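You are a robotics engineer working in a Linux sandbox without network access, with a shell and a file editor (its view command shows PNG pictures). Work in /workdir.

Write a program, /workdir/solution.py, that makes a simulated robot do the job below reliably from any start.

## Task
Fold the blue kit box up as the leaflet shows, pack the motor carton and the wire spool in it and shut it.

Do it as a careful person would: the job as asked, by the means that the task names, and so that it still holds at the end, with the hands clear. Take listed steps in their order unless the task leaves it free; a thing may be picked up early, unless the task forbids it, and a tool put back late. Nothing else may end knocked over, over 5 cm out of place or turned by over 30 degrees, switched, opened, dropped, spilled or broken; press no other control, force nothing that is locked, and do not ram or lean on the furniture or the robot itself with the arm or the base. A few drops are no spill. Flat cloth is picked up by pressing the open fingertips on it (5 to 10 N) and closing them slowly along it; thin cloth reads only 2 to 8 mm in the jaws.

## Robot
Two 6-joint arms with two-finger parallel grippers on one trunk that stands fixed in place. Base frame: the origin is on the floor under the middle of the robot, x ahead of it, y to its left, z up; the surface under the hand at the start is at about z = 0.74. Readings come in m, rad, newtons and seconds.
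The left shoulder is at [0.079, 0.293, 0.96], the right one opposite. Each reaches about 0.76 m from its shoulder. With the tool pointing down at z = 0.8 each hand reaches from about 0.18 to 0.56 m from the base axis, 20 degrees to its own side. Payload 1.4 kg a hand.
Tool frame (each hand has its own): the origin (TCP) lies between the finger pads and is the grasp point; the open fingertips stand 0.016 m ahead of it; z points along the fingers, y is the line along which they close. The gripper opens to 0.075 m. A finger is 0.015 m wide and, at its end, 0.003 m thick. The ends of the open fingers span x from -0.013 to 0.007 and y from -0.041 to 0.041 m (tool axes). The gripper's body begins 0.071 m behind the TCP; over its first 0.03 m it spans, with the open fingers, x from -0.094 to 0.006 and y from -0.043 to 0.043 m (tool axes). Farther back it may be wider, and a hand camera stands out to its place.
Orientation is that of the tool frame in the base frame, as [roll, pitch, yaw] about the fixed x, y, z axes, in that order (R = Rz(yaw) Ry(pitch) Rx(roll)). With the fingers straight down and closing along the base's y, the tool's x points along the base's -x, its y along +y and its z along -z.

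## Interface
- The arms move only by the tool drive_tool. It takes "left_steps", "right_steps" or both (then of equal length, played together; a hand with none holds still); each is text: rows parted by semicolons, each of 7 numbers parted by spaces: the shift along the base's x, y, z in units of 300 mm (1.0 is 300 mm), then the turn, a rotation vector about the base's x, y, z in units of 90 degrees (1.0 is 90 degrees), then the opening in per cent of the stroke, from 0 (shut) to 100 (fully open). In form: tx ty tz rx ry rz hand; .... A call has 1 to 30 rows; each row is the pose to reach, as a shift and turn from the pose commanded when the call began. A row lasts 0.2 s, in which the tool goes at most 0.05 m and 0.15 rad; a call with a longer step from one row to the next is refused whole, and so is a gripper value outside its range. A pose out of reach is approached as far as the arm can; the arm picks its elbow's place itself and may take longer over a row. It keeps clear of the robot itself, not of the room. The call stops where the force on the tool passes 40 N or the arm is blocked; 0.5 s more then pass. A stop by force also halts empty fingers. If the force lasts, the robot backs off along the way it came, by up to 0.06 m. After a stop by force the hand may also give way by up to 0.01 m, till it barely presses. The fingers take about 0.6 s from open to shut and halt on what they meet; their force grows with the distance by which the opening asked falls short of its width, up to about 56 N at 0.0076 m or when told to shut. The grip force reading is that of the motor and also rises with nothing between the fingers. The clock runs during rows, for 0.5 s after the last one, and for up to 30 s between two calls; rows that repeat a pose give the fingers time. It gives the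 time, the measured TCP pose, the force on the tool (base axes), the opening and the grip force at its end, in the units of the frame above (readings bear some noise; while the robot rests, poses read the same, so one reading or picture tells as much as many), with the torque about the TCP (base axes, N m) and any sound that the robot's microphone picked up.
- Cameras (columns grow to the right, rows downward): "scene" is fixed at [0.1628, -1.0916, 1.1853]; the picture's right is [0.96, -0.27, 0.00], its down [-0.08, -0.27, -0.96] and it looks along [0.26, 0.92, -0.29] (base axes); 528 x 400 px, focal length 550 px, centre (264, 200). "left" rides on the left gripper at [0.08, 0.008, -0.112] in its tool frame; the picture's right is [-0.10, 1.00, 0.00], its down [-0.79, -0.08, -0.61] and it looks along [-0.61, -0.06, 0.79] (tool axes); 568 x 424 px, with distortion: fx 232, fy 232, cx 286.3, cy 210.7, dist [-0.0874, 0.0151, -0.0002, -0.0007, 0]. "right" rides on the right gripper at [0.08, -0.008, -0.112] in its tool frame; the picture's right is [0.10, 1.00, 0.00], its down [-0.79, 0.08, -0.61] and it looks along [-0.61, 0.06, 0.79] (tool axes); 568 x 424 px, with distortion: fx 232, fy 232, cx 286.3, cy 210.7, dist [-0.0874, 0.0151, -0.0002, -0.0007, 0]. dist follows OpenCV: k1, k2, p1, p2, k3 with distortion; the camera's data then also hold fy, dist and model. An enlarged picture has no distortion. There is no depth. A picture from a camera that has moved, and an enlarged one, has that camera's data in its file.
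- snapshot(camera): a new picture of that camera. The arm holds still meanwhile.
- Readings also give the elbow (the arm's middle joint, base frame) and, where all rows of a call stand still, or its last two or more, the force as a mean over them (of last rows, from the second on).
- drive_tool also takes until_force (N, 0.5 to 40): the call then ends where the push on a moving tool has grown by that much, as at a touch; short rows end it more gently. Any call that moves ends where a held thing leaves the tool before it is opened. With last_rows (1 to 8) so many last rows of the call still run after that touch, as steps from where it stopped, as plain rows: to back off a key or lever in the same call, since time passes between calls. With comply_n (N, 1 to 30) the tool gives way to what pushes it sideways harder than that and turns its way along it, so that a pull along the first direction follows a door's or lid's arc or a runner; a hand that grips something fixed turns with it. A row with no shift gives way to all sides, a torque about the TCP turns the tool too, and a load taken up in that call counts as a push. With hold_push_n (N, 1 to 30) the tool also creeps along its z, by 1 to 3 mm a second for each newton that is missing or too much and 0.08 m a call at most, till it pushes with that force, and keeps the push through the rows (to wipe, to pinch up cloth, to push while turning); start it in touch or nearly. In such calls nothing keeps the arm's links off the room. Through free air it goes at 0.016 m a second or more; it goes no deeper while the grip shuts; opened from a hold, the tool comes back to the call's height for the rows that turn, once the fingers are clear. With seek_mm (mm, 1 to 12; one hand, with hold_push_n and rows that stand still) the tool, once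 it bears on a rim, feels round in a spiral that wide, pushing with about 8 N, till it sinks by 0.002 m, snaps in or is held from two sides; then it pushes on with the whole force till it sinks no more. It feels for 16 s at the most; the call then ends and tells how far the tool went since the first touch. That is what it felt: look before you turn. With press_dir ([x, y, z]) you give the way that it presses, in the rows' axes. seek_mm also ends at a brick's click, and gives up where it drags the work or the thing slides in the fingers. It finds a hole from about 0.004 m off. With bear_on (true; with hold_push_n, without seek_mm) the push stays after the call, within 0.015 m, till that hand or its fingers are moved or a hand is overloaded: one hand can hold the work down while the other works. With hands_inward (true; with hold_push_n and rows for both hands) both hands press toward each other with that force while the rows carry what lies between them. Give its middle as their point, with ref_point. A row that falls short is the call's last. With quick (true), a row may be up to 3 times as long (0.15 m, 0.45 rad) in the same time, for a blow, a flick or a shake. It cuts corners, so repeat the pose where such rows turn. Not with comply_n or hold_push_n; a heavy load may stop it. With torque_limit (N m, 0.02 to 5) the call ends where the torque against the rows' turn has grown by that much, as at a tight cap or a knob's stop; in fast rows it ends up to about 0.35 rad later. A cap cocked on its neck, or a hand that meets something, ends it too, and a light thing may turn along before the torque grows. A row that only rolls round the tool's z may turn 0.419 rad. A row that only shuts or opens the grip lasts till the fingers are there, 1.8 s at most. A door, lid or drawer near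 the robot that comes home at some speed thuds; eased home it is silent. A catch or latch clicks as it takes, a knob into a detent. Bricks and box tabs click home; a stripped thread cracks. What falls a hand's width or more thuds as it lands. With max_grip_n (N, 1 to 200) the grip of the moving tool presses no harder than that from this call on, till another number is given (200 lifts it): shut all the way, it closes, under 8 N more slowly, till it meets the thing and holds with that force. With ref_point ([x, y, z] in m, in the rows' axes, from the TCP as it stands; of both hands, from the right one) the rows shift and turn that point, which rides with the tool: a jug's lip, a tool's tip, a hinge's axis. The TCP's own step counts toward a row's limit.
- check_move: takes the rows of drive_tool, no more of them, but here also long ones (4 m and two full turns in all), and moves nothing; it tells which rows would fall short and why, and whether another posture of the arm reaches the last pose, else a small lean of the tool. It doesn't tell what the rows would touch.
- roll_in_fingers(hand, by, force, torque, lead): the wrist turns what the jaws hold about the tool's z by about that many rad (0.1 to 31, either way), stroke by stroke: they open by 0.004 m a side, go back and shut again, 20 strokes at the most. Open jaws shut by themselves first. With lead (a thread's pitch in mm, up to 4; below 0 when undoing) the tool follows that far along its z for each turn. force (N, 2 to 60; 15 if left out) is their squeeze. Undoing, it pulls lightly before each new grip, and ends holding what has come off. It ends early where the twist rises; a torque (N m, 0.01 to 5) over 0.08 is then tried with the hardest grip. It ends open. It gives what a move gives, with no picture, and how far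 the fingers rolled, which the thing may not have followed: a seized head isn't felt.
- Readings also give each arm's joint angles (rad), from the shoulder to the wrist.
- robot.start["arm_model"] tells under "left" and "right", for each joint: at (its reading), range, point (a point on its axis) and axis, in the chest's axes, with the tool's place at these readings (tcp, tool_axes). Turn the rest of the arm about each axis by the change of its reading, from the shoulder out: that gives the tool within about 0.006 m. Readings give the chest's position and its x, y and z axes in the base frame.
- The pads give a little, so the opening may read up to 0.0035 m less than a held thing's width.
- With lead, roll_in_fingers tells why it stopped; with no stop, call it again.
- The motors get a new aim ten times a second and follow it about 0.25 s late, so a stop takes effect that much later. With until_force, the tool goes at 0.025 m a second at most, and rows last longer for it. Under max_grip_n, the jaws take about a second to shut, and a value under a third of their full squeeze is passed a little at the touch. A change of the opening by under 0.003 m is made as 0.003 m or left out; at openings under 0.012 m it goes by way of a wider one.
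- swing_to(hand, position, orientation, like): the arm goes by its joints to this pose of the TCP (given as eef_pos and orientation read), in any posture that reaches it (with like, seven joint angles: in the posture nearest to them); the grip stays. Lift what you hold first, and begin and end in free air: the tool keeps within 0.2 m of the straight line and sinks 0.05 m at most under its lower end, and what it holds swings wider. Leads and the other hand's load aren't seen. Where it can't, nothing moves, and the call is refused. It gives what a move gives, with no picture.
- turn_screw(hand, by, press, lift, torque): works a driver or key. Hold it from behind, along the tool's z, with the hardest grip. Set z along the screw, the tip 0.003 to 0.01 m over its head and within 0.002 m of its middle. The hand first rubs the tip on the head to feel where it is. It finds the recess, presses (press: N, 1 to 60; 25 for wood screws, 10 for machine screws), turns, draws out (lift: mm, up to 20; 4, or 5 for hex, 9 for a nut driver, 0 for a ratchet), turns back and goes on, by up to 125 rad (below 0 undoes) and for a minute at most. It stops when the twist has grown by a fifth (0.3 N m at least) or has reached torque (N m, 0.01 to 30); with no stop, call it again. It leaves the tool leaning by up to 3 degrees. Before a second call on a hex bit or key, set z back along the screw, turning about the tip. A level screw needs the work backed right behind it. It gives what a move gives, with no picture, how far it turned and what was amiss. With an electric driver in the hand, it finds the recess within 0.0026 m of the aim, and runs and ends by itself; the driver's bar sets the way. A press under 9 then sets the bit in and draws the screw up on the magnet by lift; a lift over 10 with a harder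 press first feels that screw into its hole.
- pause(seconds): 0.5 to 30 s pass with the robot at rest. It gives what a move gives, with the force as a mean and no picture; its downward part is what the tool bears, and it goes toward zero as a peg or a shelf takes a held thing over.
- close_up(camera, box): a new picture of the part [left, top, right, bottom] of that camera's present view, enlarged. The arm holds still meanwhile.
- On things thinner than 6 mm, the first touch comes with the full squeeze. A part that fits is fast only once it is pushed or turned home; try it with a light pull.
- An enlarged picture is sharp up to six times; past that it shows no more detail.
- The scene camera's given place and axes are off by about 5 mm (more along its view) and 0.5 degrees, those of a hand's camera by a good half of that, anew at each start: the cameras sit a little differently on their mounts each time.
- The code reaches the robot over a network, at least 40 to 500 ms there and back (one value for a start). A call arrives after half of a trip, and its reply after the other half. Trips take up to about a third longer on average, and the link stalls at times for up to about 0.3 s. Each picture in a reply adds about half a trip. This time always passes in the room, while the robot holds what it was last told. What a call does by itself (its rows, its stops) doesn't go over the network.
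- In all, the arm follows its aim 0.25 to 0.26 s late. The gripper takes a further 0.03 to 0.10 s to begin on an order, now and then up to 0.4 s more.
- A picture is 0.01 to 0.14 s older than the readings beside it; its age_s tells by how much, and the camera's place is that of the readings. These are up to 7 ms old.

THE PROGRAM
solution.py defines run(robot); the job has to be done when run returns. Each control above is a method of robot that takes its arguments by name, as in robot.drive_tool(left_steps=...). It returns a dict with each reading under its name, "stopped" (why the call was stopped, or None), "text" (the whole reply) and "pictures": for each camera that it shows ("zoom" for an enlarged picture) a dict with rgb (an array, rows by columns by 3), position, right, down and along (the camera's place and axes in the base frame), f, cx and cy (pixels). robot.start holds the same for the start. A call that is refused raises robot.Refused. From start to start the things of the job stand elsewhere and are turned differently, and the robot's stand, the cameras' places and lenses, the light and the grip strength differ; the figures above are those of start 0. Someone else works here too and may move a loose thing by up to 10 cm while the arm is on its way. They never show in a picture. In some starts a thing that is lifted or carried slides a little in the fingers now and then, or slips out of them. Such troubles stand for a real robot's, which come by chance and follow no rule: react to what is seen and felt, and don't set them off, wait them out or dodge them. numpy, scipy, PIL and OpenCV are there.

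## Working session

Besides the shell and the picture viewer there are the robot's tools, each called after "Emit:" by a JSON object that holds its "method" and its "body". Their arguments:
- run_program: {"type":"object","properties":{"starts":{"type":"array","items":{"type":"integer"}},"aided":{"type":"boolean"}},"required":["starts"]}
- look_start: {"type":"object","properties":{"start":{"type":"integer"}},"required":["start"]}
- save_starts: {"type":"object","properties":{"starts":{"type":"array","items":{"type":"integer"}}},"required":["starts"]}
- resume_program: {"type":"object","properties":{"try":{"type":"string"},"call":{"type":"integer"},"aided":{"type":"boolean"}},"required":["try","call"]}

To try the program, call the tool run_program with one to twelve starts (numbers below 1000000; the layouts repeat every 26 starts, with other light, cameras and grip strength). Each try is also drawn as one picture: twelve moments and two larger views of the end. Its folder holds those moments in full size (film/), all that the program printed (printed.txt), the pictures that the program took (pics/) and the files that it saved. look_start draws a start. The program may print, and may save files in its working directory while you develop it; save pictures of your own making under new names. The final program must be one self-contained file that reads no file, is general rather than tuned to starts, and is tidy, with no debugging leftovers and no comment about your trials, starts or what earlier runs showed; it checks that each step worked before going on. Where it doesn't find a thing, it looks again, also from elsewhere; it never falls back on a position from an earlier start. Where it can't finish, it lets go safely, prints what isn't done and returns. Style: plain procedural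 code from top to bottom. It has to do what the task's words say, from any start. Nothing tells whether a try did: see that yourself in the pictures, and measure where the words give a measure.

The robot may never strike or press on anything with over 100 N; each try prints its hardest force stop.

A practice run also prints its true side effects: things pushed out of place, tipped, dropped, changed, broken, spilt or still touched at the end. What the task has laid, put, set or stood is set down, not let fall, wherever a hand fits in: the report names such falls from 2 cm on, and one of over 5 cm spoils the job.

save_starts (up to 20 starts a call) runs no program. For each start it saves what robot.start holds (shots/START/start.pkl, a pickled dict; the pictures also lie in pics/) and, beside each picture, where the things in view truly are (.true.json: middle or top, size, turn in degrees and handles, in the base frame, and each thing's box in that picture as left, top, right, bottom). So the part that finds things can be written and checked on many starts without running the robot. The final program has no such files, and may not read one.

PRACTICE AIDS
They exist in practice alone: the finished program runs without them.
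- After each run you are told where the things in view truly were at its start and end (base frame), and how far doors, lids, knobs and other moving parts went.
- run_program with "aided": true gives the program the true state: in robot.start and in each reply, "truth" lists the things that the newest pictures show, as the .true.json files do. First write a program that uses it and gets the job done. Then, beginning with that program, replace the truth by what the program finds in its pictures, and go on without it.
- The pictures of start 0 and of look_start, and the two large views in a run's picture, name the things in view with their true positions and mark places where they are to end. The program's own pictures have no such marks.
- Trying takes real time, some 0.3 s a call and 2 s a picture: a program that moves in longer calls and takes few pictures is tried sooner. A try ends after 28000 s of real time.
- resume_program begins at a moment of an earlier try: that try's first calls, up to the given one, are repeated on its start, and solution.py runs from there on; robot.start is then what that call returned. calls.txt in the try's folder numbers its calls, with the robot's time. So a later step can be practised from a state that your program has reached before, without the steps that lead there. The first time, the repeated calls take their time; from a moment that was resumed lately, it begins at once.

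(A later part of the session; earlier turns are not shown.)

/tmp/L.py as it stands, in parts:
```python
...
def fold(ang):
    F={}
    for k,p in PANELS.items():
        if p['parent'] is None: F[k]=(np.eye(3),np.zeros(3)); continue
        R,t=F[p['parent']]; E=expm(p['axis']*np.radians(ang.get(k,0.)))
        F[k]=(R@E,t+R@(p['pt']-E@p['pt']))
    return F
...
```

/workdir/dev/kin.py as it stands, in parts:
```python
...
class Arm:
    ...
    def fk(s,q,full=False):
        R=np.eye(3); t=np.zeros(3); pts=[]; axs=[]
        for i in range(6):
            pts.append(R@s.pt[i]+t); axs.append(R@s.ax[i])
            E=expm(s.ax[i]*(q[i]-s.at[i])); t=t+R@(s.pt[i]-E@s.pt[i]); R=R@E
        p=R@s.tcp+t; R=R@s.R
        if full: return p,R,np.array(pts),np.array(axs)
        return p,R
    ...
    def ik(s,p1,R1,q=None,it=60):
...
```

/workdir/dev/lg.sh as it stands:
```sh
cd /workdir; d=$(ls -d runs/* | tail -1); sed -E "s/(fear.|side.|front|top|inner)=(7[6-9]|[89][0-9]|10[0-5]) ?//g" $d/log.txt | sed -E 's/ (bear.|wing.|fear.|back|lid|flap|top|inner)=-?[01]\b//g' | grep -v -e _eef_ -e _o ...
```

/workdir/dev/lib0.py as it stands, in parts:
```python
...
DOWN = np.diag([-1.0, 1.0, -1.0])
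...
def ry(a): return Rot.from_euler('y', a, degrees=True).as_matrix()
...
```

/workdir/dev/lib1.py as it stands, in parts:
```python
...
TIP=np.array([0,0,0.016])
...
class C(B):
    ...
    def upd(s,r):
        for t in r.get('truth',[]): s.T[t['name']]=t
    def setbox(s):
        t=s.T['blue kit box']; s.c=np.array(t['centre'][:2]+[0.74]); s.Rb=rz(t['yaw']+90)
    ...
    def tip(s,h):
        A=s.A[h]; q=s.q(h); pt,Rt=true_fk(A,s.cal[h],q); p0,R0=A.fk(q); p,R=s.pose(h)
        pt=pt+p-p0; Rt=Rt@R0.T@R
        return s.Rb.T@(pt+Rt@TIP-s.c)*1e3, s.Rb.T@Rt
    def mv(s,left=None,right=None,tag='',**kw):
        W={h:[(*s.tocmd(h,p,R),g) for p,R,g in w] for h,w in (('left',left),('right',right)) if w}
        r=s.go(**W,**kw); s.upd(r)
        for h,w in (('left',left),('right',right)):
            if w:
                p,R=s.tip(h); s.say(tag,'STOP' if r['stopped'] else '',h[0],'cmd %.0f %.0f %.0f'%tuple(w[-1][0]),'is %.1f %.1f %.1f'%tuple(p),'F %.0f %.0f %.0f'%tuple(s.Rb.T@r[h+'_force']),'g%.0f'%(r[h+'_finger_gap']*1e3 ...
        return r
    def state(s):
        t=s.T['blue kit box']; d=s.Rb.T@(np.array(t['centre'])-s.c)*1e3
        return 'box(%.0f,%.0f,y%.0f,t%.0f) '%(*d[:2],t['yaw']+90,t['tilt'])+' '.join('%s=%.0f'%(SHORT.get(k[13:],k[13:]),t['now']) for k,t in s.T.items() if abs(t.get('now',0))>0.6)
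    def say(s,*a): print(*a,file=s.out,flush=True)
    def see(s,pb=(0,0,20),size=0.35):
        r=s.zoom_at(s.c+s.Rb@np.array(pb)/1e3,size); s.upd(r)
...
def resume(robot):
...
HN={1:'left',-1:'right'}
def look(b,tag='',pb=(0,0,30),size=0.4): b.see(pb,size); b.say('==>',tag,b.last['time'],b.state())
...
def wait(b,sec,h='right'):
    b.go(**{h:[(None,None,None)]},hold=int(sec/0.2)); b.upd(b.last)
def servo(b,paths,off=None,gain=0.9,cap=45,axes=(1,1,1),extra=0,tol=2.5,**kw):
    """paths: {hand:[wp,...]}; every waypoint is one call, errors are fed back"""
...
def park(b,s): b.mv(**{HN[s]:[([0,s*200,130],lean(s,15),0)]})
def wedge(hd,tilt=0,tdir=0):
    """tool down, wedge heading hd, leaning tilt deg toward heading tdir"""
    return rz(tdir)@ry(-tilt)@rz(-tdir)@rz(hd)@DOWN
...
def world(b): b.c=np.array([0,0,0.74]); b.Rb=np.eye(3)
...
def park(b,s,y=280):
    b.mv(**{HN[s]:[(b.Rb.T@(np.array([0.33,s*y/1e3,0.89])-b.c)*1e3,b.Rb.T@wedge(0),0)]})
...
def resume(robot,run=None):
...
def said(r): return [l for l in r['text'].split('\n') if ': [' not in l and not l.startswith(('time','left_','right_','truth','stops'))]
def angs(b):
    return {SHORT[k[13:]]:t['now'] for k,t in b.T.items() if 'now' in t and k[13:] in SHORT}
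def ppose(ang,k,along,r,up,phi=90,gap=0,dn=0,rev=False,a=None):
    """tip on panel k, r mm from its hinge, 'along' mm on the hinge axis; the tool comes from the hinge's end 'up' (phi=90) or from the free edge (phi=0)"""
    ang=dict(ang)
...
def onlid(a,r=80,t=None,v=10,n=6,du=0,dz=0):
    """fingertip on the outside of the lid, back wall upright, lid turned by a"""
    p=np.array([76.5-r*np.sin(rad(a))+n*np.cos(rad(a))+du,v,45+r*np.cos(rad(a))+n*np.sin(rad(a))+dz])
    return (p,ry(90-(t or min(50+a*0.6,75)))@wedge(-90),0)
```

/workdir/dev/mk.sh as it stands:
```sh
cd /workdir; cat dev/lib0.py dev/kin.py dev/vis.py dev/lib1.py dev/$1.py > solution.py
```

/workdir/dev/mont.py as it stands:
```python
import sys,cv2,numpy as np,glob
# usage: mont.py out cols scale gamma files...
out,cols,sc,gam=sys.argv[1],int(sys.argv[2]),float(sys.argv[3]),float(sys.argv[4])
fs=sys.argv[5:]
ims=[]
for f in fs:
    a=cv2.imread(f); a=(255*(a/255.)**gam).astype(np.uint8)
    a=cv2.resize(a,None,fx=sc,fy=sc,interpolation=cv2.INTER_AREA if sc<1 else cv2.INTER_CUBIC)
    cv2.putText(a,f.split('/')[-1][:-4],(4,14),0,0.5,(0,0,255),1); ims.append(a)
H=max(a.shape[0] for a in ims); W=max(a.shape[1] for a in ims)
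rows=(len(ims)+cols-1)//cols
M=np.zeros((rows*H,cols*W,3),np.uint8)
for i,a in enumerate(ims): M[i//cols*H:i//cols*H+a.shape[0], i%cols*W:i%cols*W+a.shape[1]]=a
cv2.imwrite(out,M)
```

View /tmp/m.png

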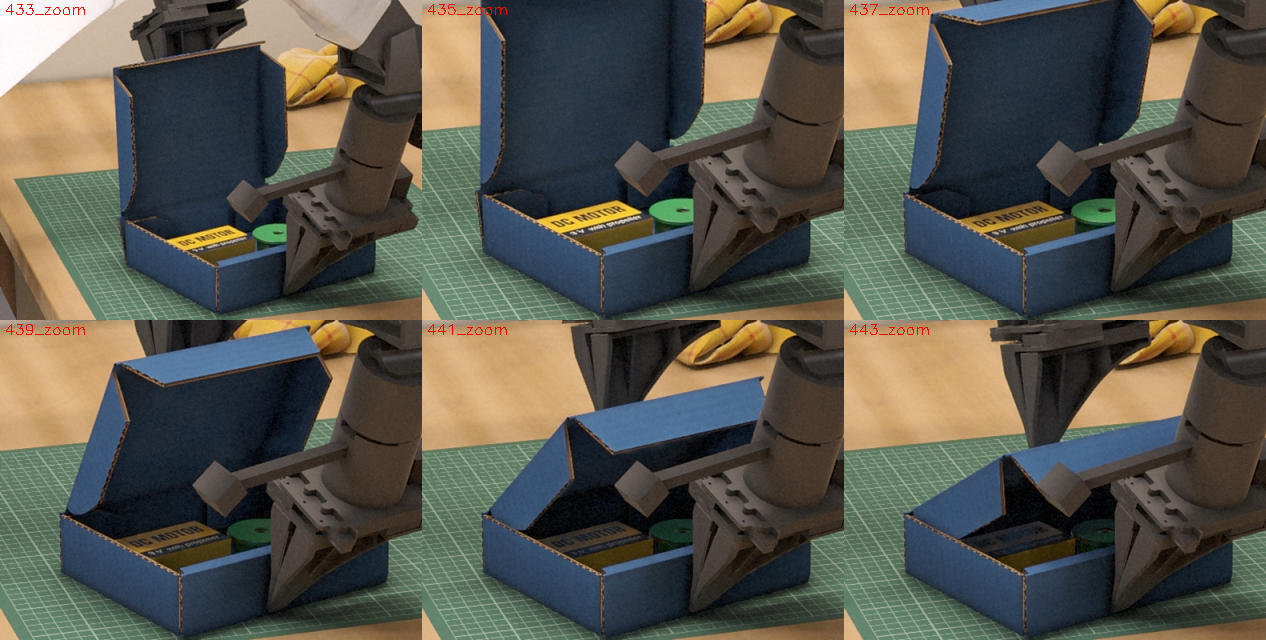

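```bash
cd /workdir; cat >> dev/lib1.py <<'EOF'
def onflap(l,f,r=20,n=4,v=10,t=45):
    R,tt=fold(dict(back=90,lid=l,flap=f))['flap']; p=R@np.array([263+r,v,-n])+tt*1e3+1.5*Z
    return (p,ry(-t)@wedge(-90),0)
EOF
cat > dev/e46.py <<'EOF'
def run(robot):
    b=resume(robot,55); b.see((0,0,60),0.3); b.setbox()
    w=onflap(70,77,n=12); b.mv(right=[([-105,10,20],ry(-25)@wedge(-90),0),([-115,10,70],w[1],0)])
    off=servo(b,dict(left=[onlid(70,du=-3)]),extra=2,cap=25,tol=3); b.see((0,0,60),0.3); b.setbox()
    off['right']=np.zeros(3)
    for l,f in ((70,75),(70,88),(70,100),(72,103),(76,103),(80,100)):
        off=servo(b,dict(left=[onlid(l,du=-3)],right=[onflap(l,f)]),off,cap=40,gain=0.7); look(b,'',(-30,0,60),0.3)
    b.mv(right=[([-120,10,70],w[1],0)])
    for l in (86,92,100,108):
        p,R,g=onlid(l); r=b.mv(left=[(p+off['left']*[1,1,0],R,g)]); b.say(said(r))
    wait(b,3,'left'); look(b,'pressed',(0,0,30),0.3)
    b.mv(left=[(p+30*Z,R,g),(p+150*Z,R,g)]); look(b,'free',(0,0,30),0.3); robot.pause(seconds=10); look(b,'later',(0,0,30),0.3)
EOF
sh dev/mk.sh e46
```

```text
(no output)
```

Emit:
{"method": "resume_program", "body": {"try": "055_start14", "call": 378, "aided": true}}

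```text
start 14: the program ran to its end; ended at 739 s after 30 calls; force stops 0; side effects: none; picture: runs/056_start14/film.png
truly, at the start (base frame, m): blue kit box middle [0.386, -0.01, 0.741], turned -99.0 degrees; motor carton middle [0.458, 0.267, 0.754], turned 42.0 degrees; blue kit box inside top [0.388, -0.01, 0.743], turned -99.0 degrees; wire spool middle [0.478, -0.206, 0.753], turned -111.0 degrees; blue kit box left front ear middle [0.304, 0.112, 0.741], turned to -0.0 degrees (shut 90.0, open 0.0); blue kit box left side middle [0.403, 0.097, 0.741], turned to 0.0 degrees (shut 90.0, open 0.0); blue kit box left back ear middle [0.499, 0.081, 0.741], turned to 0.0 degrees (shut 90.0, open 0.0); blue kit box front wall middle [0.289, 0.005, 0.741], turned to -0.0 degrees (shut 90.0, open 0.0); blue kit box wall top middle [0.264, 0.009, 0.741], turned to -0.0 degrees (shut 90.0, open 0.0); blue kit box inner wall middle [0.24, 0.013, 0.741], turned to -0.0 degrees (shut 90.0, open 0.0); blue kit box back wall middle [0.483, -0.026, 0.741], turned to -0.0 degrees (shut 90.0, open 0.0); blue kit box left lid wing middle [0.593, 0.056, 0.741], turned to 0.0 degrees (shut 90.0, open 0.0); blue kit box right front ear middle [0.27, -0.101, 0.741], turned to -0.0 degrees (shut 90.0, open 0.0); blue kit box right side middle [0.369, -0.117, 0.741], turned to 0.0 degrees (shut 90.0, open 0.0); blue kit box lid middle [0.575, -0.04, 0.741], turned to 0.0 degrees (shut 90.0, open 0.0); blue kit box right back ear middle [0.465, -0.132, 0.741], turned to 0.0 degrees (shut 90.0, open 0.0)
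truly, at the end (base frame, m): blue kit box middle [0.454, -0.088, 0.741], turned 21.0 degrees; motor carton middle [0.418, -0.083, 0.757], turned 21.0 degrees; blue kit box inside top [0.453, -0.086, 0.743], turned 21.0 degrees; wire spool middle [0.484, -0.077, 0.756], turned -86.0 degrees; blue kit box lid flap middle [0.433, -0.035, 0.92], turned to 62.6 degrees (shut 90.0, open 0.0); blue kit box wall top middle [0.48, -0.157, 0.785], turned to 75.2 degrees (shut 90.0, open 0.0); blue kit box front wall middle [0.481, -0.16, 0.763], turned to 89.6 degrees (shut 90.0, open 0.0); blue kit box inner wall middle [0.479, -0.153, 0.765], turned to 103.5 degrees (shut 90.0, open 0.0); blue kit box left front ear middle [0.424, -0.178, 0.763], turned to 89.6 degrees (shut 90.0, open 0.0); blue kit box lid middle [0.422, -0.006, 0.845], turned to 50.1 degrees (shut 90.0, open 0.0); blue kit box right front ear middle [0.536, -0.135, 0.764], turned to 89.6 degrees (shut 90.0, open 0.0); blue kit box left lid wing middle [0.349, -0.051, 0.845], turned to 82.8 degrees (shut 90.0, open 0.0); blue kit box right lid wing middle [0.506, 0.009, 0.845], turned to 82.8 degrees (shut 90.0, open 0.0); blue kit box left side middle [0.373, -0.119, 0.763], turned to 89.0 degrees (shut 90.0, open 0.0); blue kit box right side middle [0.535, -0.057, 0.763], turned to 88.7 degrees (shut 90.0, open 0.0); blue kit box left back ear middle [0.369, -0.042, 0.763], turned to 89.1 degrees (shut 90.0, open 0.0)
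truly, parts that move: blue kit box left front ear turns from 90 (shut) to 0 (open) degrees: -0 at the start, -0 to 89.6 on the way, 89.6 at the end; blue kit box left side turns from 90 (shut) to 0 (open) degrees: 0 at the start, 0 to 89.1 on the way, 89 at the end; blue kit box left back ear turns from 90 (shut) to 0 (open) degrees: 0 at the start, 0 to 93.4 on the way, 89.1 at the end; blue kit box front wall turns from 90 (shut) to 0 (open) degrees: -0 at the start, -0 to 89.6 on the way, 89.6 at the end; blue kit box wall top turns from 90 (shut) to 0 (open) degrees: -0 at the start, -0 to 75.3 on the way, 75.2 at the end; blue kit box inner wall turns from 90 (shut) to 0 (open) degrees: -0 at the start, -0 to 103.5 on the way, 103.5 at the end; blue kit box back wall turns from 90 (shut) to 0 (open) degrees: -0 at the start, -0 to 90.7 on the way, 90.7 at the end; blue kit box left lid wing turns from 90 (shut) to 0 (open) degrees: 0 at the start, 0 to 87.2 on the way, 82.8 at the end
```

```bash
cd /workdir; sh dev/lg.sh | sed -E 's/(bear).=[89][0-9] ?//g'; d=$(ls -d runs/* | tail -1); python dev/mont.py /tmp/m.png 3 0.8 0.7 $(ls $d/pics/*zoom.png | tail -6)
```

```text
  r cmd -115 10 70 is -116.5 10.3 69.1 F 2 4 1 g0 box(0,0,y108,t0) lid=58 top=75 flap=77 wingL=86 back=91 wingR=86 
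  l cmd 0 10 78 is 7.6 11.6 81.1 F 2 1 1 g0 box(-3,-2,y109,t0) lid=62 top=75 flap=77 wingL=87 back=91 wingR=86 
  l cmd -6 9 75 is -2.4 9.6 79.8 F 4 3 1 g0 box(-13,-4,y109,t0) lid=62 top=75 flap=77 wingL=87 back=91 wingR=86 
  l cmd -4 9 74 is -3.5 9.1 77.2 F -2 -1 1 g0 box(-13,-4,y109,t0) lid=65 top=75 flap=77 wingL=87 back=91 wingR=86 
  l cmd -0 10 74 is 3.4 12.3 77.7 F -0 -0 2 g0 box(-5,-0,y109,t0) lid=65 top=75 flap=79 wingL=87 back=91 wingR=86 
  r cmd -73 10 80 is -76.1 13.3 72.4 F 0 1 0 g0 box(-5,-0,y109,t0) lid=65 top=75 flap=79 wingL=87 back=91 wingR=86 
==>  708.7 box(-5,-0,y109,t0) lid=65 top=75 flap=79 wingL=87 back=91 wingR=86 
  l cmd -2 8 74 is 3.1 12.0 78.8 F 5 2 0 g0 box(-6,-1,y110,t0) lid=64 top=75 flap=84 wingL=87 back=91 wingR=86 
  r cmd -67 8 82 is -73.6 11.8 73.8 F -0 2 -0 g0 box(-6,-1,y110,t0) lid=64 top=75 flap=84 wingL=87 back=91 wingR=86 
==>  710.1 box(-6,-1,y110,t0) lid=63 top=75 flap=85 wingL=87 back=91 wingR=86 
  l cmd -4 7 74 is 3.0 9.1 80.2 F 9 6 1 g0 box(-7,-3,y110,t0) lid=62 top=75 flap=97 wingL=87 back=91 wingR=86 
  r cmd -60 6 82 is -67.2 9.4 72.9 F -2 2 -1 g0 box(-7,-3,y110,t0) lid=62 top=75 flap=97 wingL=87 back=91 wingR=86 
==>  711.4 box(-7,-3,y110,t0) lid=62 top=75 flap=97 wingL=87 back=91 wingR=86 
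  l cmd -7 7 70 is 0.8 10.4 78.1 F 5 3 2 g0 box(-7,-3,y111,t0) lid=64 top=75 flap=102 wingL=87 back=91 wingR=86 
  r cmd -58 7 78 is -65.6 8.9 68.5 F -3 -2 -1 g0 box(-7,-3,y111,t0) lid=64 top=75 flap=102 wingL=87 back=91 wingR=86 
==>  712.7 box(-7,-3,y111,t0) lid=64 top=75 flap=102 wingL=87 back=91 wingR=86 
  l cmd -10 7 63 is -1.8 9.5 75.2 F 1 0 3 g0 box(-8,-5,y111,t0) lid=66 top=75 flap=102 wingL=87 back=91 wingR=86 
  r cmd -59 8 69 is -68.1 7.8 61.9 F -1 -2 -0 g0 box(-8,-5,y111,t0) lid=66 top=75 flap=102 wingL=87 back=91 wingR=86 
==>  714.1 box(-8,-5,y111,t0) lid=66 top=75 flap=102 wingL=87 back=91 wingR=86 
  l cmd -12 7 54 is -4.4 9.3 68.1 F 4 1 5 g0 box(-8,-5,y111,t0) lid=72 top=75 flap=103 wingL=87 back=91 wingR=86 
  r cmd -60 9 58 is -69.0 7.8 48.4 F -2 -5 -2 g0 box(-8,-5,y111,t0) lid=72 top=75 flap=103 wingL=87 back=91 wingR=86 
==>  715.4 box(-9,-4,y111,t0) lid=72 top=75 flap=103 wingL=87 back=91 wingR=86 
  r cmd -120 10 70 is -122.6 10.9 64.5 F 4 8 0 g0 box(-12,-5,y111,t0) lid=72 top=75 flap=79 wingL=87 back=91 wingR=86 
  l cmd -11 8 57 is -9.1 7.5 66.6 F -6 -3 1 g0 box(-12,-5,y111,t0) lid=74 top=75 flap=79 wingL=87 back=91 wingR=86 
[]
  l cmd -12 8 48 is -10.2 7.1 60.3 F -1 -1 3 g0 box(-12,-5,y111,t0) lid=79 top=75 flap=70 wingL=87 back=91 wingR=87 
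[]
  l cmd -11 8 37 is -10.9 6.3 54.6 F -5 -4 5 g0 box(-12,-5,y111,t0) lid=83 top=75 flap=55 wingL=87 back=91 wingR=87 
[]
  l cmd -9 8 26 is -11.3 7.2 50.9 F 1 -1 8 g0 box(-12,-5,y111,t0) lid=85 top=75 flap=41 wingL=87 back=91 wingR=87 
[]
==> pressed 725.2 box(-12,-5,y111,t0) lid=85 top=75 flap=40 wingL=87 back=91 wingR=87 
REACH left [ -1.4386  10.     175.985 ] 0.025 [0.65 1.07 0.43 1.43 1.4  1.02]
==> free 727.6 box(-14,-5,y111,t0) lid=50 top=75 flap=63 wingL=83 back=91 wingR=83 
==> later 727.6 box(-14,-5,y111,t0) lid=50 top=75 flap=63 wingL=83 back=91 wingR=83 
408 739.0 s close_up
```

View /tmp/m.png

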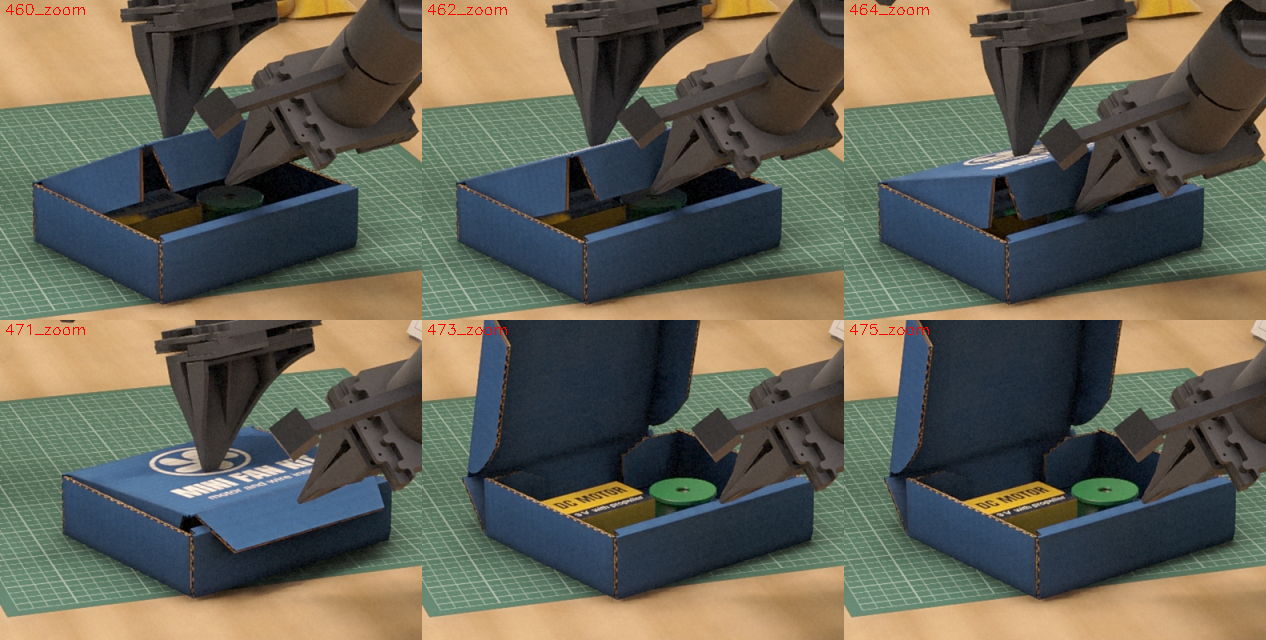

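```bash
cd /workdir; grep -n " 71[45]\.[0-9] s" runs/056_start14/calls.txt; cat > dev/e47.py <<'EOF'
def run(robot):
    b=resume(robot,56); b.see((0,0,60),0.3); b.setbox()
    def rel(h,d): p,R,g=b.cmd[h]; return [(p+b.Rb@np.array(d)/1e3,R,g)]
    def go(**k):
        r=b.go(**{h:rel(h,d) for h,d in k.items()},step=0.008); b.upd(r); b.say(k,[b.tip(h)[0].round(0) for h in k],[(b.Rb.T@r[h+'_force']).round(0) for h in k],b.state(),said(r))
    go(left=(-2,0,-10),right=(0,0,6)); look(b,'',(-30,0,40),0.3)
    go(left=(0,0,-10),right=(0,0,4)); look(b,'',(-30,0,40),0.3)
    go(right=(-25,0,15)); go(right=(-30,0,30)); look(b,'',(-30,0,40),0.3)
    for i in range(4): go(left=(0,0,-10))
    wait(b,2,'left'); look(b,'pressed',(0,0,30),0.3)
    go(left=(8,0,55)); go(left=(0,0,60)); look(b,'free',(0,0,30),0.3); b.last=robot.pause(seconds=20); look(b,'later',(0,0,30),0.3)
EOF
sh dev/mk.sh e47
```

```text
394:394 714.1 s drive_tool
395:395 714.3 s close_up
396:396 715.4 s drive_tool
397:397 715.7 s close_up
```

Emit:
{"method": "resume_program", "body": {"try": "056_start14", "call": 397, "aided": true}}

```text
start 14: the program ran to its end; ended at 757 s after 20 calls; force stops 0; side effects: none; picture: runs/057_start14/film.png
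truly, at the start (base frame, m): blue kit box middle [0.386, -0.01, 0.741], turned -99.0 degrees; motor carton middle [0.458, 0.267, 0.754], turned 42.0 degrees; blue kit box inside top [0.388, -0.01, 0.743], turned -99.0 degrees; wire spool middle [0.478, -0.206, 0.753], turned -111.0 degrees; blue kit box left front ear middle [0.304, 0.112, 0.741], turned to -0.0 degrees (shut 90.0, open 0.0); blue kit box left side middle [0.403, 0.097, 0.741], turned to 0.0 degrees (shut 90.0, open 0.0); blue kit box left back ear middle [0.499, 0.081, 0.741], turned to 0.0 degrees (shut 90.0, open 0.0); blue kit box front wall middle [0.289, 0.005, 0.741], turned to -0.0 degrees (shut 90.0, open 0.0); blue kit box wall top middle [0.264, 0.009, 0.741], turned to -0.0 degrees (shut 90.0, open 0.0); blue kit box inner wall middle [0.24, 0.013, 0.741], turned to -0.0 degrees (shut 90.0, open 0.0); blue kit box back wall middle [0.483, -0.026, 0.741], turned to -0.0 degrees (shut 90.0, open 0.0); blue kit box left lid wing middle [0.593, 0.056, 0.741], turned to 0.0 degrees (shut 90.0, open 0.0); blue kit box right front ear middle [0.27, -0.101, 0.741], turned to -0.0 degrees (shut 90.0, open 0.0); blue kit box right side middle [0.369, -0.117, 0.741], turned to 0.0 degrees (shut 90.0, open 0.0); blue kit box lid middle [0.575, -0.04, 0.741], turned to 0.0 degrees (shut 90.0, open 0.0); blue kit box right back ear middle [0.465, -0.132, 0.741], turned to 0.0 degrees (shut 90.0, open 0.0)
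truly, at the end (base frame, m): blue kit box middle [0.456, -0.093, 0.741], turned 20.0 degrees; blue kit box lid middle [0.454, -0.088, 0.781], turned to 92.7 degrees (shut 90.0, open 0.0); blue kit box wall top middle [0.481, -0.162, 0.785], turned to 75.3 degrees (shut 90.0, open 0.0); blue kit box front wall middle [0.482, -0.165, 0.763], turned to 89.6 degrees (shut 90.0, open 0.0); blue kit box inner wall middle [0.48, -0.159, 0.765], turned to 103.5 degrees (shut 90.0, open 0.0); blue kit box lid flap middle [0.478, -0.155, 0.761], turned to 87.6 degrees (shut 90.0, open 0.0); blue kit box back wall middle [0.43, -0.021, 0.763], turned to 89.9 degrees (shut 90.0, open 0.0); blue kit box left front ear middle [0.425, -0.182, 0.763], turned to 89.6 degrees (shut 90.0, open 0.0); blue kit box left lid wing middle [0.377, -0.118, 0.765], turned to 87.5 degrees (shut 90.0, open 0.0); blue kit box left back ear middle [0.373, -0.046, 0.763], turned to 92.4 degrees (shut 90.0, open 0.0); blue kit box left side middle [0.374, -0.123, 0.763], turned to 89.5 degrees (shut 90.0, open 0.0); blue kit box right side middle [0.538, -0.064, 0.763], turned to 89.4 degrees (shut 90.0, open 0.0); orange t-shirt middle [0.738, -0.401, 0.772], its own corners (two of the hem, then the upper outer ends) [[0.659, -0.406, 0.741], [0.731, -0.397, 0.741], [0.787, -0.499, 0.741], [0.683, -0.324, 0.741]], the middle of its top edge [0.822, -0.423, 0.745], 20% lying open; folded orange t-shirt middle [0.765, -0.366, 0.586], turned -90.0 degrees; folded orange t-shirt middle [0.762, -0.364, 0.565], turned -91.0 degrees
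truly, parts that move: blue kit box left front ear turns from 90 (shut) to 0 (open) degrees: -0 at the start, -0 to 89.6 on the way, 89.6 at the end; blue kit box left side turns from 90 (shut) to 0 (open) degrees: 0 at the start, 0 to 89.5 on the way, 89.5 at the end; blue kit box left back ear turns from 90 (shut) to 0 (open) degrees: 0 at the start, 0 to 93.4 on the way, 92.4 at the end; blue kit box front wall turns from 90 (shut) to 0 (open) degrees: -0 at the start, -0 to 89.6 on the way, 89.6 at the end; blue kit box wall top turns from 90 (shut) to 0 (open) degrees: -0 at the start, -0 to 75.3 on the way, 75.3 at the end; blue kit box inner wall turns from 90 (shut) to 0 (open) degrees: -0 at the start, -0 to 103.5 on the way, 103.5 at the end; blue kit box back wall turns from 90 (shut) to 0 (open) degrees: -0 at the start, -0 to 90.7 on the way, 89.9 at the end; blue kit box left lid wing turns from 90 (shut) to 0 (open) degrees: 0 at the start, 0 to 87.5 on the way, 87.5 at the end
```

```bash
cd /workdir; sh dev/lg.sh | sed -E 's/(bear).=[89][0-9] ?//g; s/array//g'; d=$(ls -d runs/* | tail -1); python dev/mont.py /tmp/m.png 3 0.8 0.7 $(ls $d/pics/*zoom.png | tail -6)
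```

```text
{'left': (-2, 0, -10), 'right': (0, 0, 6)} [([ 2., 13., 67.]), ([-61.,  15.,  48.])] [([8., 4., 5.]), ([-2.,  1., -3.])] box(-3,0,y111,t0) top=75 lid=72 flap=107 wingL=87
==>  717.7 box(-3,0,y111,t0) top=75 lid=72 flap=107 wingL=87 back=91 wingR=86 
{'left': (0, 0, -10), 'right': (0, 0, 4)} [([-8., 12., 65.]), ([-61.,  15.,  47.])] [([ 1., -1.,  8.]), ([-2.,  0., -3.])] box(-12,-1,y110,t0) top=75 lid=74 flap=122 wing
==>  719.2 box(-12,-1,y110,t0) top=75 lid=74 flap=122 wingL=87 back=91 wingR=86 
{'right': (-25, 0, 15)} [([-78.,  17.,  78.])] [([2., 3., 0.])] box(-12,-1,y110,t0) top=75 lid=75 flap=96 wingL=87 back=91 wingR=87 []
{'right': (-30, 0, 30)} [([-107.,   13.,  110.])] [([ 1.,  2., -0.])] box(-12,-1,y110,t0) top=75 lid=78 flap=96 wingL=87 back=91 wingR=87 []
==>  723.1 box(-12,-1,y110,t0) top=75 lid=78 flap=96 wingL=87 back=91 wingR=87 
{'left': (0, 0, -10)} [([-11.,  12.,  44.])] [([3., 1., 4.])] box(-12,-1,y110,t0) top=75 lid=91 flap=90 wingL=87 back=91 wingR=87 []
{'left': (0, 0, -10)} [([-11.,  12.,  42.])] [([ 1., -1.,  8.])] box(-12,-1,y110,t0) top=75 lid=92 flap=88 wingL=88 back=91 wingR=88 []
{'left': (0, 0, -10)} [([-11.,  12.,  41.])] [([ 1., -1., 11.])] box(-12,-1,y110,t0) top=75 lid=92 flap=88 wingL=88 back=91 wingR=88 []
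{'left': (0, 0, -10)} [([-12.,  12.,  41.])] [([ 3., -0., 12.])] box(-13,-0,y110,t0) top=75 lid=92 flap=88 wingL=88 back=91 wingR=88 []
==> pressed 731.0 box(-13,-0,y110,t0) top=75 lid=92 flap=88 wingL=88 back=91 wingR=88 
{'left': (8, 0, 55)} [([ 1., 14., 44.])] [([-2., -0.,  0.])] box(-11,-0,y110,t0) top=75 lid=93 flap=88 wingL=88 back=90 wingR=88 []
{'left': (0, 0, 60)} [([  6.,  15., 102.])] [([-2., -1., -0.])] box(-11,-0,y110,t0) top=75 lid=93 flap=88 wingL=88 back=90 wingR=88 []
==> free 735.9 box(-11,-0,y110,t0) top=75 lid=93 flap=88 wingL=88 back=90 wingR=88 
==> later 757.0 box(-11,-0,y110,t0) top=75 lid=93 flap=88 wingL=88 back=90 wingR=88 
417 757.2 s close_up
```

View /tmp/m.png

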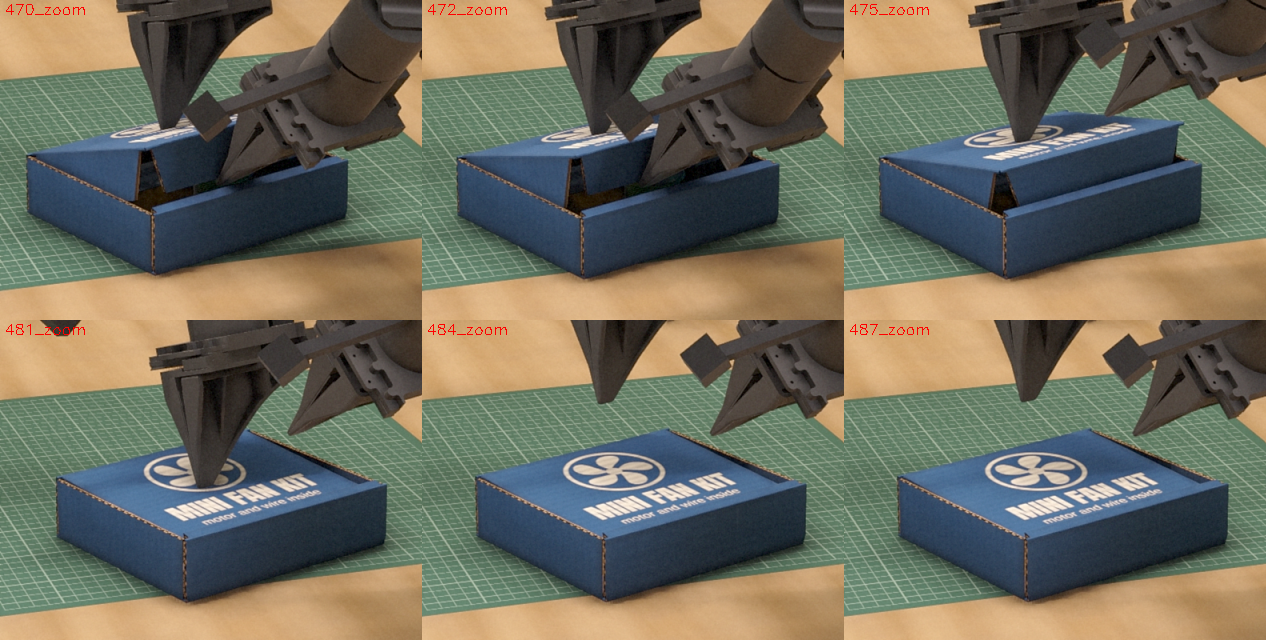

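```bash
cd /workdir; cat dev/cal1.py dev/cal2.py dev/cal3.py; cat start0/pics/000_left.json | head -c 900; python - <<'EOF'
import pickle
st=pickle.load(open('shots/3/start.pkl','rb')); print(st.keys()); print(st['pictures']['left'].keys()); print(st['arm_model']['left']); print(st['text'][-600:])
EOF
```

```text
import sys
for f in ('lib0','kin','vis'): exec(open(f'/workdir/dev/{f}.py').read())
run=sys.argv[1]
D=pickle.load(open(run+'/cal.pkl','rb')); st=D['start']
T={t['name']:t for t in st['truth']}
c=np.array(T['blue kit box']['centre']); c[2]=0.7415; Rb=rz(T['blue kit box']['yaw']+90)
ims=[];out=[]
for d in D['data']:
    cam=d['pic']; h=d['h']; Rc=cam_axes(cam); pc=cam['position']
    p=np.array(d['read'][h+'_eef_pos']); Rt=Rot.from_euler('xyz',d['read'][h+'_orientation']).as_matrix()
    hide=hide_mask(cam,[(Rc.T@Rt,Rc.T@(p-pc),d['read'][h+'_finger_gap'],4)])
    t0=time.time()
    R,t,a,info=fit(cam,Rc.T@Rb,Rc.T@(c-pc),{},hide,pivot=Rb.T@(p-c))
    Rc2=Rb@R.T; pc2=c-Rc2@t
    Rt2=Rc2@Rc.T@Rt; p2=pc2+Rc2@Rc.T@(p-pc)
    sd=np.sqrt(np.diag(np.linalg.inv(info['H'])))
    print(h,info['n'],info['good'],'%.2f'%info['rms'],'dp',np.round((p2-p)*1e3,1),'dR tool',np.round(Rot.from_matrix(Rt.T@Rt2).as_rotvec(degrees=True),1),'base',np.round(Rot.from_matrix(Rt2@Rt.T).as_rotvec(degrees=True),1),'sd',np.round(sd[:3]*1e3,1),'%.2f'%(time.time()-t0))
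    ims.append(draw(cam,info,hide,1)); out.append(dict(h=h,q=np.array(d['read'][h+'_joint angles'])[JI],p=p,R=Rt,p2=p2,R2=Rt2,info=info,Rb=Rb,read=d['read']))
pickle.dump((st,out),open(run+'/fit.pkl','wb'))
cv2.imwrite('pics/a.png',np.vstack([np.hstack(ims[i*3:i*3+3]) for i in range(3)]))
import sys
for f in ('lib0','kin','vis'): exec(open(f'/workdir/dev/{f}.py').read())
from scipy.optimize import least_squares
allres={}
for run in sys.argv[1:]:
  st,out=pickle.load(open(run+'/fit.pkl','rb'))
  for h in ('left','right'):
    A=Arm(st,h); D=[d for d in out if d['h']==h]
    print(run,h,'fk err',np.round(np.abs([A.fk(d['q'])[0]-d['p'] for d in D]).max(0)*1e3,2))
    for mode in ('off','off+base','off+grav','off+base+grav'):
      def res(x):
        r=[]
        for d in D:
            p,R,pts,axs=A.fk(d['q'],True)
            dq=x[:6].copy()
            if 'grav' in mode:
                com=[(pts[1]+pts[2])/2,(pts[2]+pts[3])/2,pts[4],pts[5]+R[:,2]*0.04]; m=[1.2,1.0,0.6,0.7]; first=[1,2,3,5]
                tau=np.array([sum(axs[j]@np.cross(c-pts[j],[0,0,-9.8*mm]) for c,mm,f in zip(com,m,first) if f>=j) for j in range(6)])
                dq[1:5]+=x[18:22]*tau[1:5]
            p1,R1=A.fk(d['q']+dq); p1=p1+(d['p']-p); R1=R1@R.T@d['R']
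            p1=p1+R1@x[6:9]; R1=R1@expm(x[9:12])
            if 'base' in mode:
                E=expm(x[15:18]); p1=E@(p1-A.pt[0])+A.pt[0]+x[12:15]; R1=E@R1
            r.append(np.r_[(d['p2']-p1)*1e3,Rot.from_matrix(d['R2']@R1.T).as_rotvec(degrees=True)*3])
        return np.r_[np.ravel(r),x[:6]/0.05,x[6:9]/0.003,x[9:12]/0.006,x[12:15]/0.01,x[15:18]/0.05,x[18:]/0.02]
      s=least_squares(res,np.zeros(22),loss='soft_l1'); x=s.x; r=s.fun[:6*len(D)].reshape(-1,6)
      print('  ',mode,'rms',np.round(r.std(0)/[1,1,1,3,3,3],2),'dq',np.round(np.degrees(x[:6]),2),'cam',np.round(x[6:9]*1e3,1),np.round(np.degrees(x[9:12]),2),'base',np.round(x[12:15]*1e3,1),np.round(np.degrees(x[15:18]),2),np.round(x[18:]*1e3,1))
import sys
for f in ('lib0','kin','vis'): exec(open(f'/workdir/dev/{f}.py').read())
acc={}
for run in sys.argv[1:]:
  st,out=pickle.load(open(run+'/fit.pkl','rb')); D=pickle.load(open(run+'/cal.pkl','rb'))['data']
  T={t['name']:t for t in st['truth']}; c=np.array(T['blue kit box']['centre']); c[2]=0.7415
  for d,dd in zip(out,D):
    cam=dd['pic']; Rc=cam_axes(cam); Rc2=d['R2']@d['R'].T@Rc; pc2=d['p2']+d['R2']@d['R'].T@(cam['position']-d['p'])
    i=d['info']; R=Rc2.T@d['Rb']; t=Rc2.T@(c-pc2)
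    for loc,idx,res,n,px in zip(i['loc'],i['idx'],i['res'],i['nrm'],i['px']):
        p=PANELS[NAMES[idx]]; e=np.abs(p['normal']@loc[:2]-p['off']); j=e.argmin(); nn=p['normal'][j]
        key=(NAMES[idx],j,tuple(np.round(nn,2)),round(p['off'][j]*1e3,1))
        if e[j]>1e-4:
            s=SLOTS[0]; q=np.array([loc[0],abs(loc[1])]); e=np.abs(np.r_[q-s.min(0),q-s.max(0)]); j=e.argmin(); nn=np.array([(1,0),(0,np.sign(loc[1])),(-1,0),(0,-np.sign(loc[1]))][j]); key=('slot',j)
        g=(project(cam,(loc+np.r_[nn,0]*1e-3)@R.T+t)-project(cam,loc@R.T+t))@n
        if g>0.6 and abs(res)<3: acc.setdefault(key,[]).append(res/g)
for k in sorted(acc,key=str):
    if len(acc[k])>15: print(k[0],k[1],*[np.array(x) for x in k[2:]],len(acc[k]),'%.2f'%np.median(acc[k]),end=' | ')
{"position": [0.2778, 0.1751, 1.063], "right": [0.1002, 0.9949, 0.0045], "down": [0.7863, -0.082, 0.6124], "along": [0.6097, -0.058, -0.7905], "f": 232.0, "cx": 286.3, "cy": 210.7, "fy": 232.0, "dist": [-0.0874, 0.0151, -0.0002, -0.0007, 0], "model": "radial", "age_s": 0.038}dict_keys(['stopped', 'text', 'time', 'left_eef_pos', 'left_orientation', 'left_force', 'left_wrist_torque', 'left_finger_gap', 'left_grasp_force', 'left_joint angles', 'left_elbow', 'right_eef_pos', 'right_orientation', 'right_force', 'right_wrist_torque', 'right_finger_gap', 'right_grasp_force', 'right_joint angles', 'right_elbow', 'chest position', 'chest axes', 'pictures', 'arm_model'])
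dict_keys(['position', 'right', 'down', 'along', 'f', 'cx', 'cy', 'fy', 'dist', 'model', 'age_s', 'rgb'])
{'at': [-0.34139, 0.10734, 0.0, 1.65597, 1.37619, 1.58249, -0.33824], 'range': [[-2.58309, 3.01942], [-1.53589, 2.05949], [0.0, 0.0], [0.03491, 3.05433], [-1.53589, 1.53589], [0.03491, 3.10669], [-2.05949, 2.05949]], 'point': [[0.06, 0.3, -0.0409], [0.0789, 0.3067, 0.0], [0.0789, 0.3067, 0.0], [0.1055, 0.3161, 0.2625], [0.3429, 0.4005, 0.2745], [0.3803, 0.4138, 0.2006], [0.343, 0.401, 0.1652]], 'axis': [[0.0, 0.0, -1.0], [-0.3349, 0.9423, 0.0], [0.0, 0.0, 0.0], [-0.3349, 0.9423, 0.0], [-0.3349, 0.9423, 0.0], [0.9423, 0.3349, 0.0022], [0.0018, -0.0117, 0.9999]], 'slides': [False, False, False, False, False, False, False], 'tcp': [0.2988, 0.4024, 0.0343], 'tool_axes': [[-1.0, -0.0032, 0.0018], [-0.0032, 0.9999, 0.0117], [-0.0018, 0.0117, -0.9999]]}
wrist_torque: [-0.02, 0.01, -0.01]
left_finger_gap: 0.0749
left_grasp_force: 0.0
left_joint angles: [-0.342, 0.106, 0.0, 1.656, 1.375, 1.583, -0.339]
left_elbow: [0.106, 0.3162, 1.2219]
right_eef_pos: [0.3426, -0.3252, 0.9527]
right_orientation: [3.136, 0.0, -3.135]
right_force: [0.0, -0.4, 0.5]
right_wrist_torque: [0.0, -0.02, 0.02]
right_finger_gap: 0.0749
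right_grasp_force: 0.1
right_joint angles: [-0.079, 0.215, 0.0, 1.693, 1.232, 1.566, -0.086]
right_elbow: [0.136, -0.3059, 1.2181]
chest position: [0.0001, 0.0, 0.9598]
chest axes: [[1.0, -0.0004, 0.0], [0.0004, 1.0, 0.0], [0.0, 0.0, 1.0]]
```

```bash
cd /workdir; python dev/mont.py /tmp/m.png 4 0.56 1.0 $(for s in 0 3 7 12 18 23; do echo shots/$s/pics/000_left.png shots/$s/pics/000_right.png; done)
```

```text
(no output)
```

View /tmp/m.png

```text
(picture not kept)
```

```bash
cd /workdir; cat > dev/e48.py <<'EOF'
def run(robot):
    b=C(robot,{h:np.zeros(22) for h in ('left','right')}); rng=np.random.default_rng(int(robot.start['left_eef_pos'][0]*1e4)); D=[]
    c=b.c+b.Rb@[0.03,0,0]; world(b)
    for s in (1,-1):
        park(b,-s,400); h=HN[s]; A=b.A[h]; n=0
        while n<18:
            R=wedge(rng.uniform(-130,130),rng.uniform(0,50),rng.uniform(-180,180)); p=c+[rng.uniform(-.13,.1),rng.uniform(-.14,.14),rng.uniform(0.07,0.16)]
            if p[0]<0.29: continue
            pc=p-R@TIP+R@[0.08,0,-0.112]; al=R@[-0.61,0,0.79]; d=(c-pc)/np.linalg.norm(c-pc)
            if d@al<0.85 or pc[2]<0.86 or (p-R@[0.094,0,0.09])[2]<0.83 or min(pc[0],(p-R[:,2]*0.2)[0])<0.25: continue
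            q,e=A.ik(p-R@TIP,R)
            if e>1e-3 or np.min(np.minimum(q-A.rng[:,0],A.rng[:,1]-q))<0.15: continue
            q0=b.q(h); way=[(*A.fk(q0+(q-q0)*t),50) for t in np.linspace(0,1,7)[1:]]
            if min(w[0][2] for w in way)<0.815: continue
            r=b.go(**{h:way},astep=0.135); n+=1; ok='out of reach' not in r['text']
            cmd=[x for x in b.cmd[h]]; r=robot.snapshot(camera=h)
            D.append(dict(h=h,cmd=cmd,ok=ok,q0=q0,pic=r['pictures'][h],read={k:v for k,v in r.items() if k.startswith(h)},small=[]))
            for k in range(3):
                q0=b.q(h); r=b.go(**{h:[(b.cmd[h][0]+rng.normal(0,0.006,3),None,None)]}); D[-1]['small'].append((q0,list(b.cmd[h]),{k:v for k,v in r.items() if k.startswith(h)}))
        q0=b.q(h); q=A.ik(np.array([0.35,s*0.3,0.9]),DOWN)[0]; b.go(**{h:[(*A.fk(q0+(q-q0)*t),50) for t in np.linspace(0,1,7)[1:]]})
    pickle.dump(dict(start=robot.start,data=D),open('cal.pkl','wb'))
EOF
sh dev/mk.sh e48
```

```text
(no output)
```

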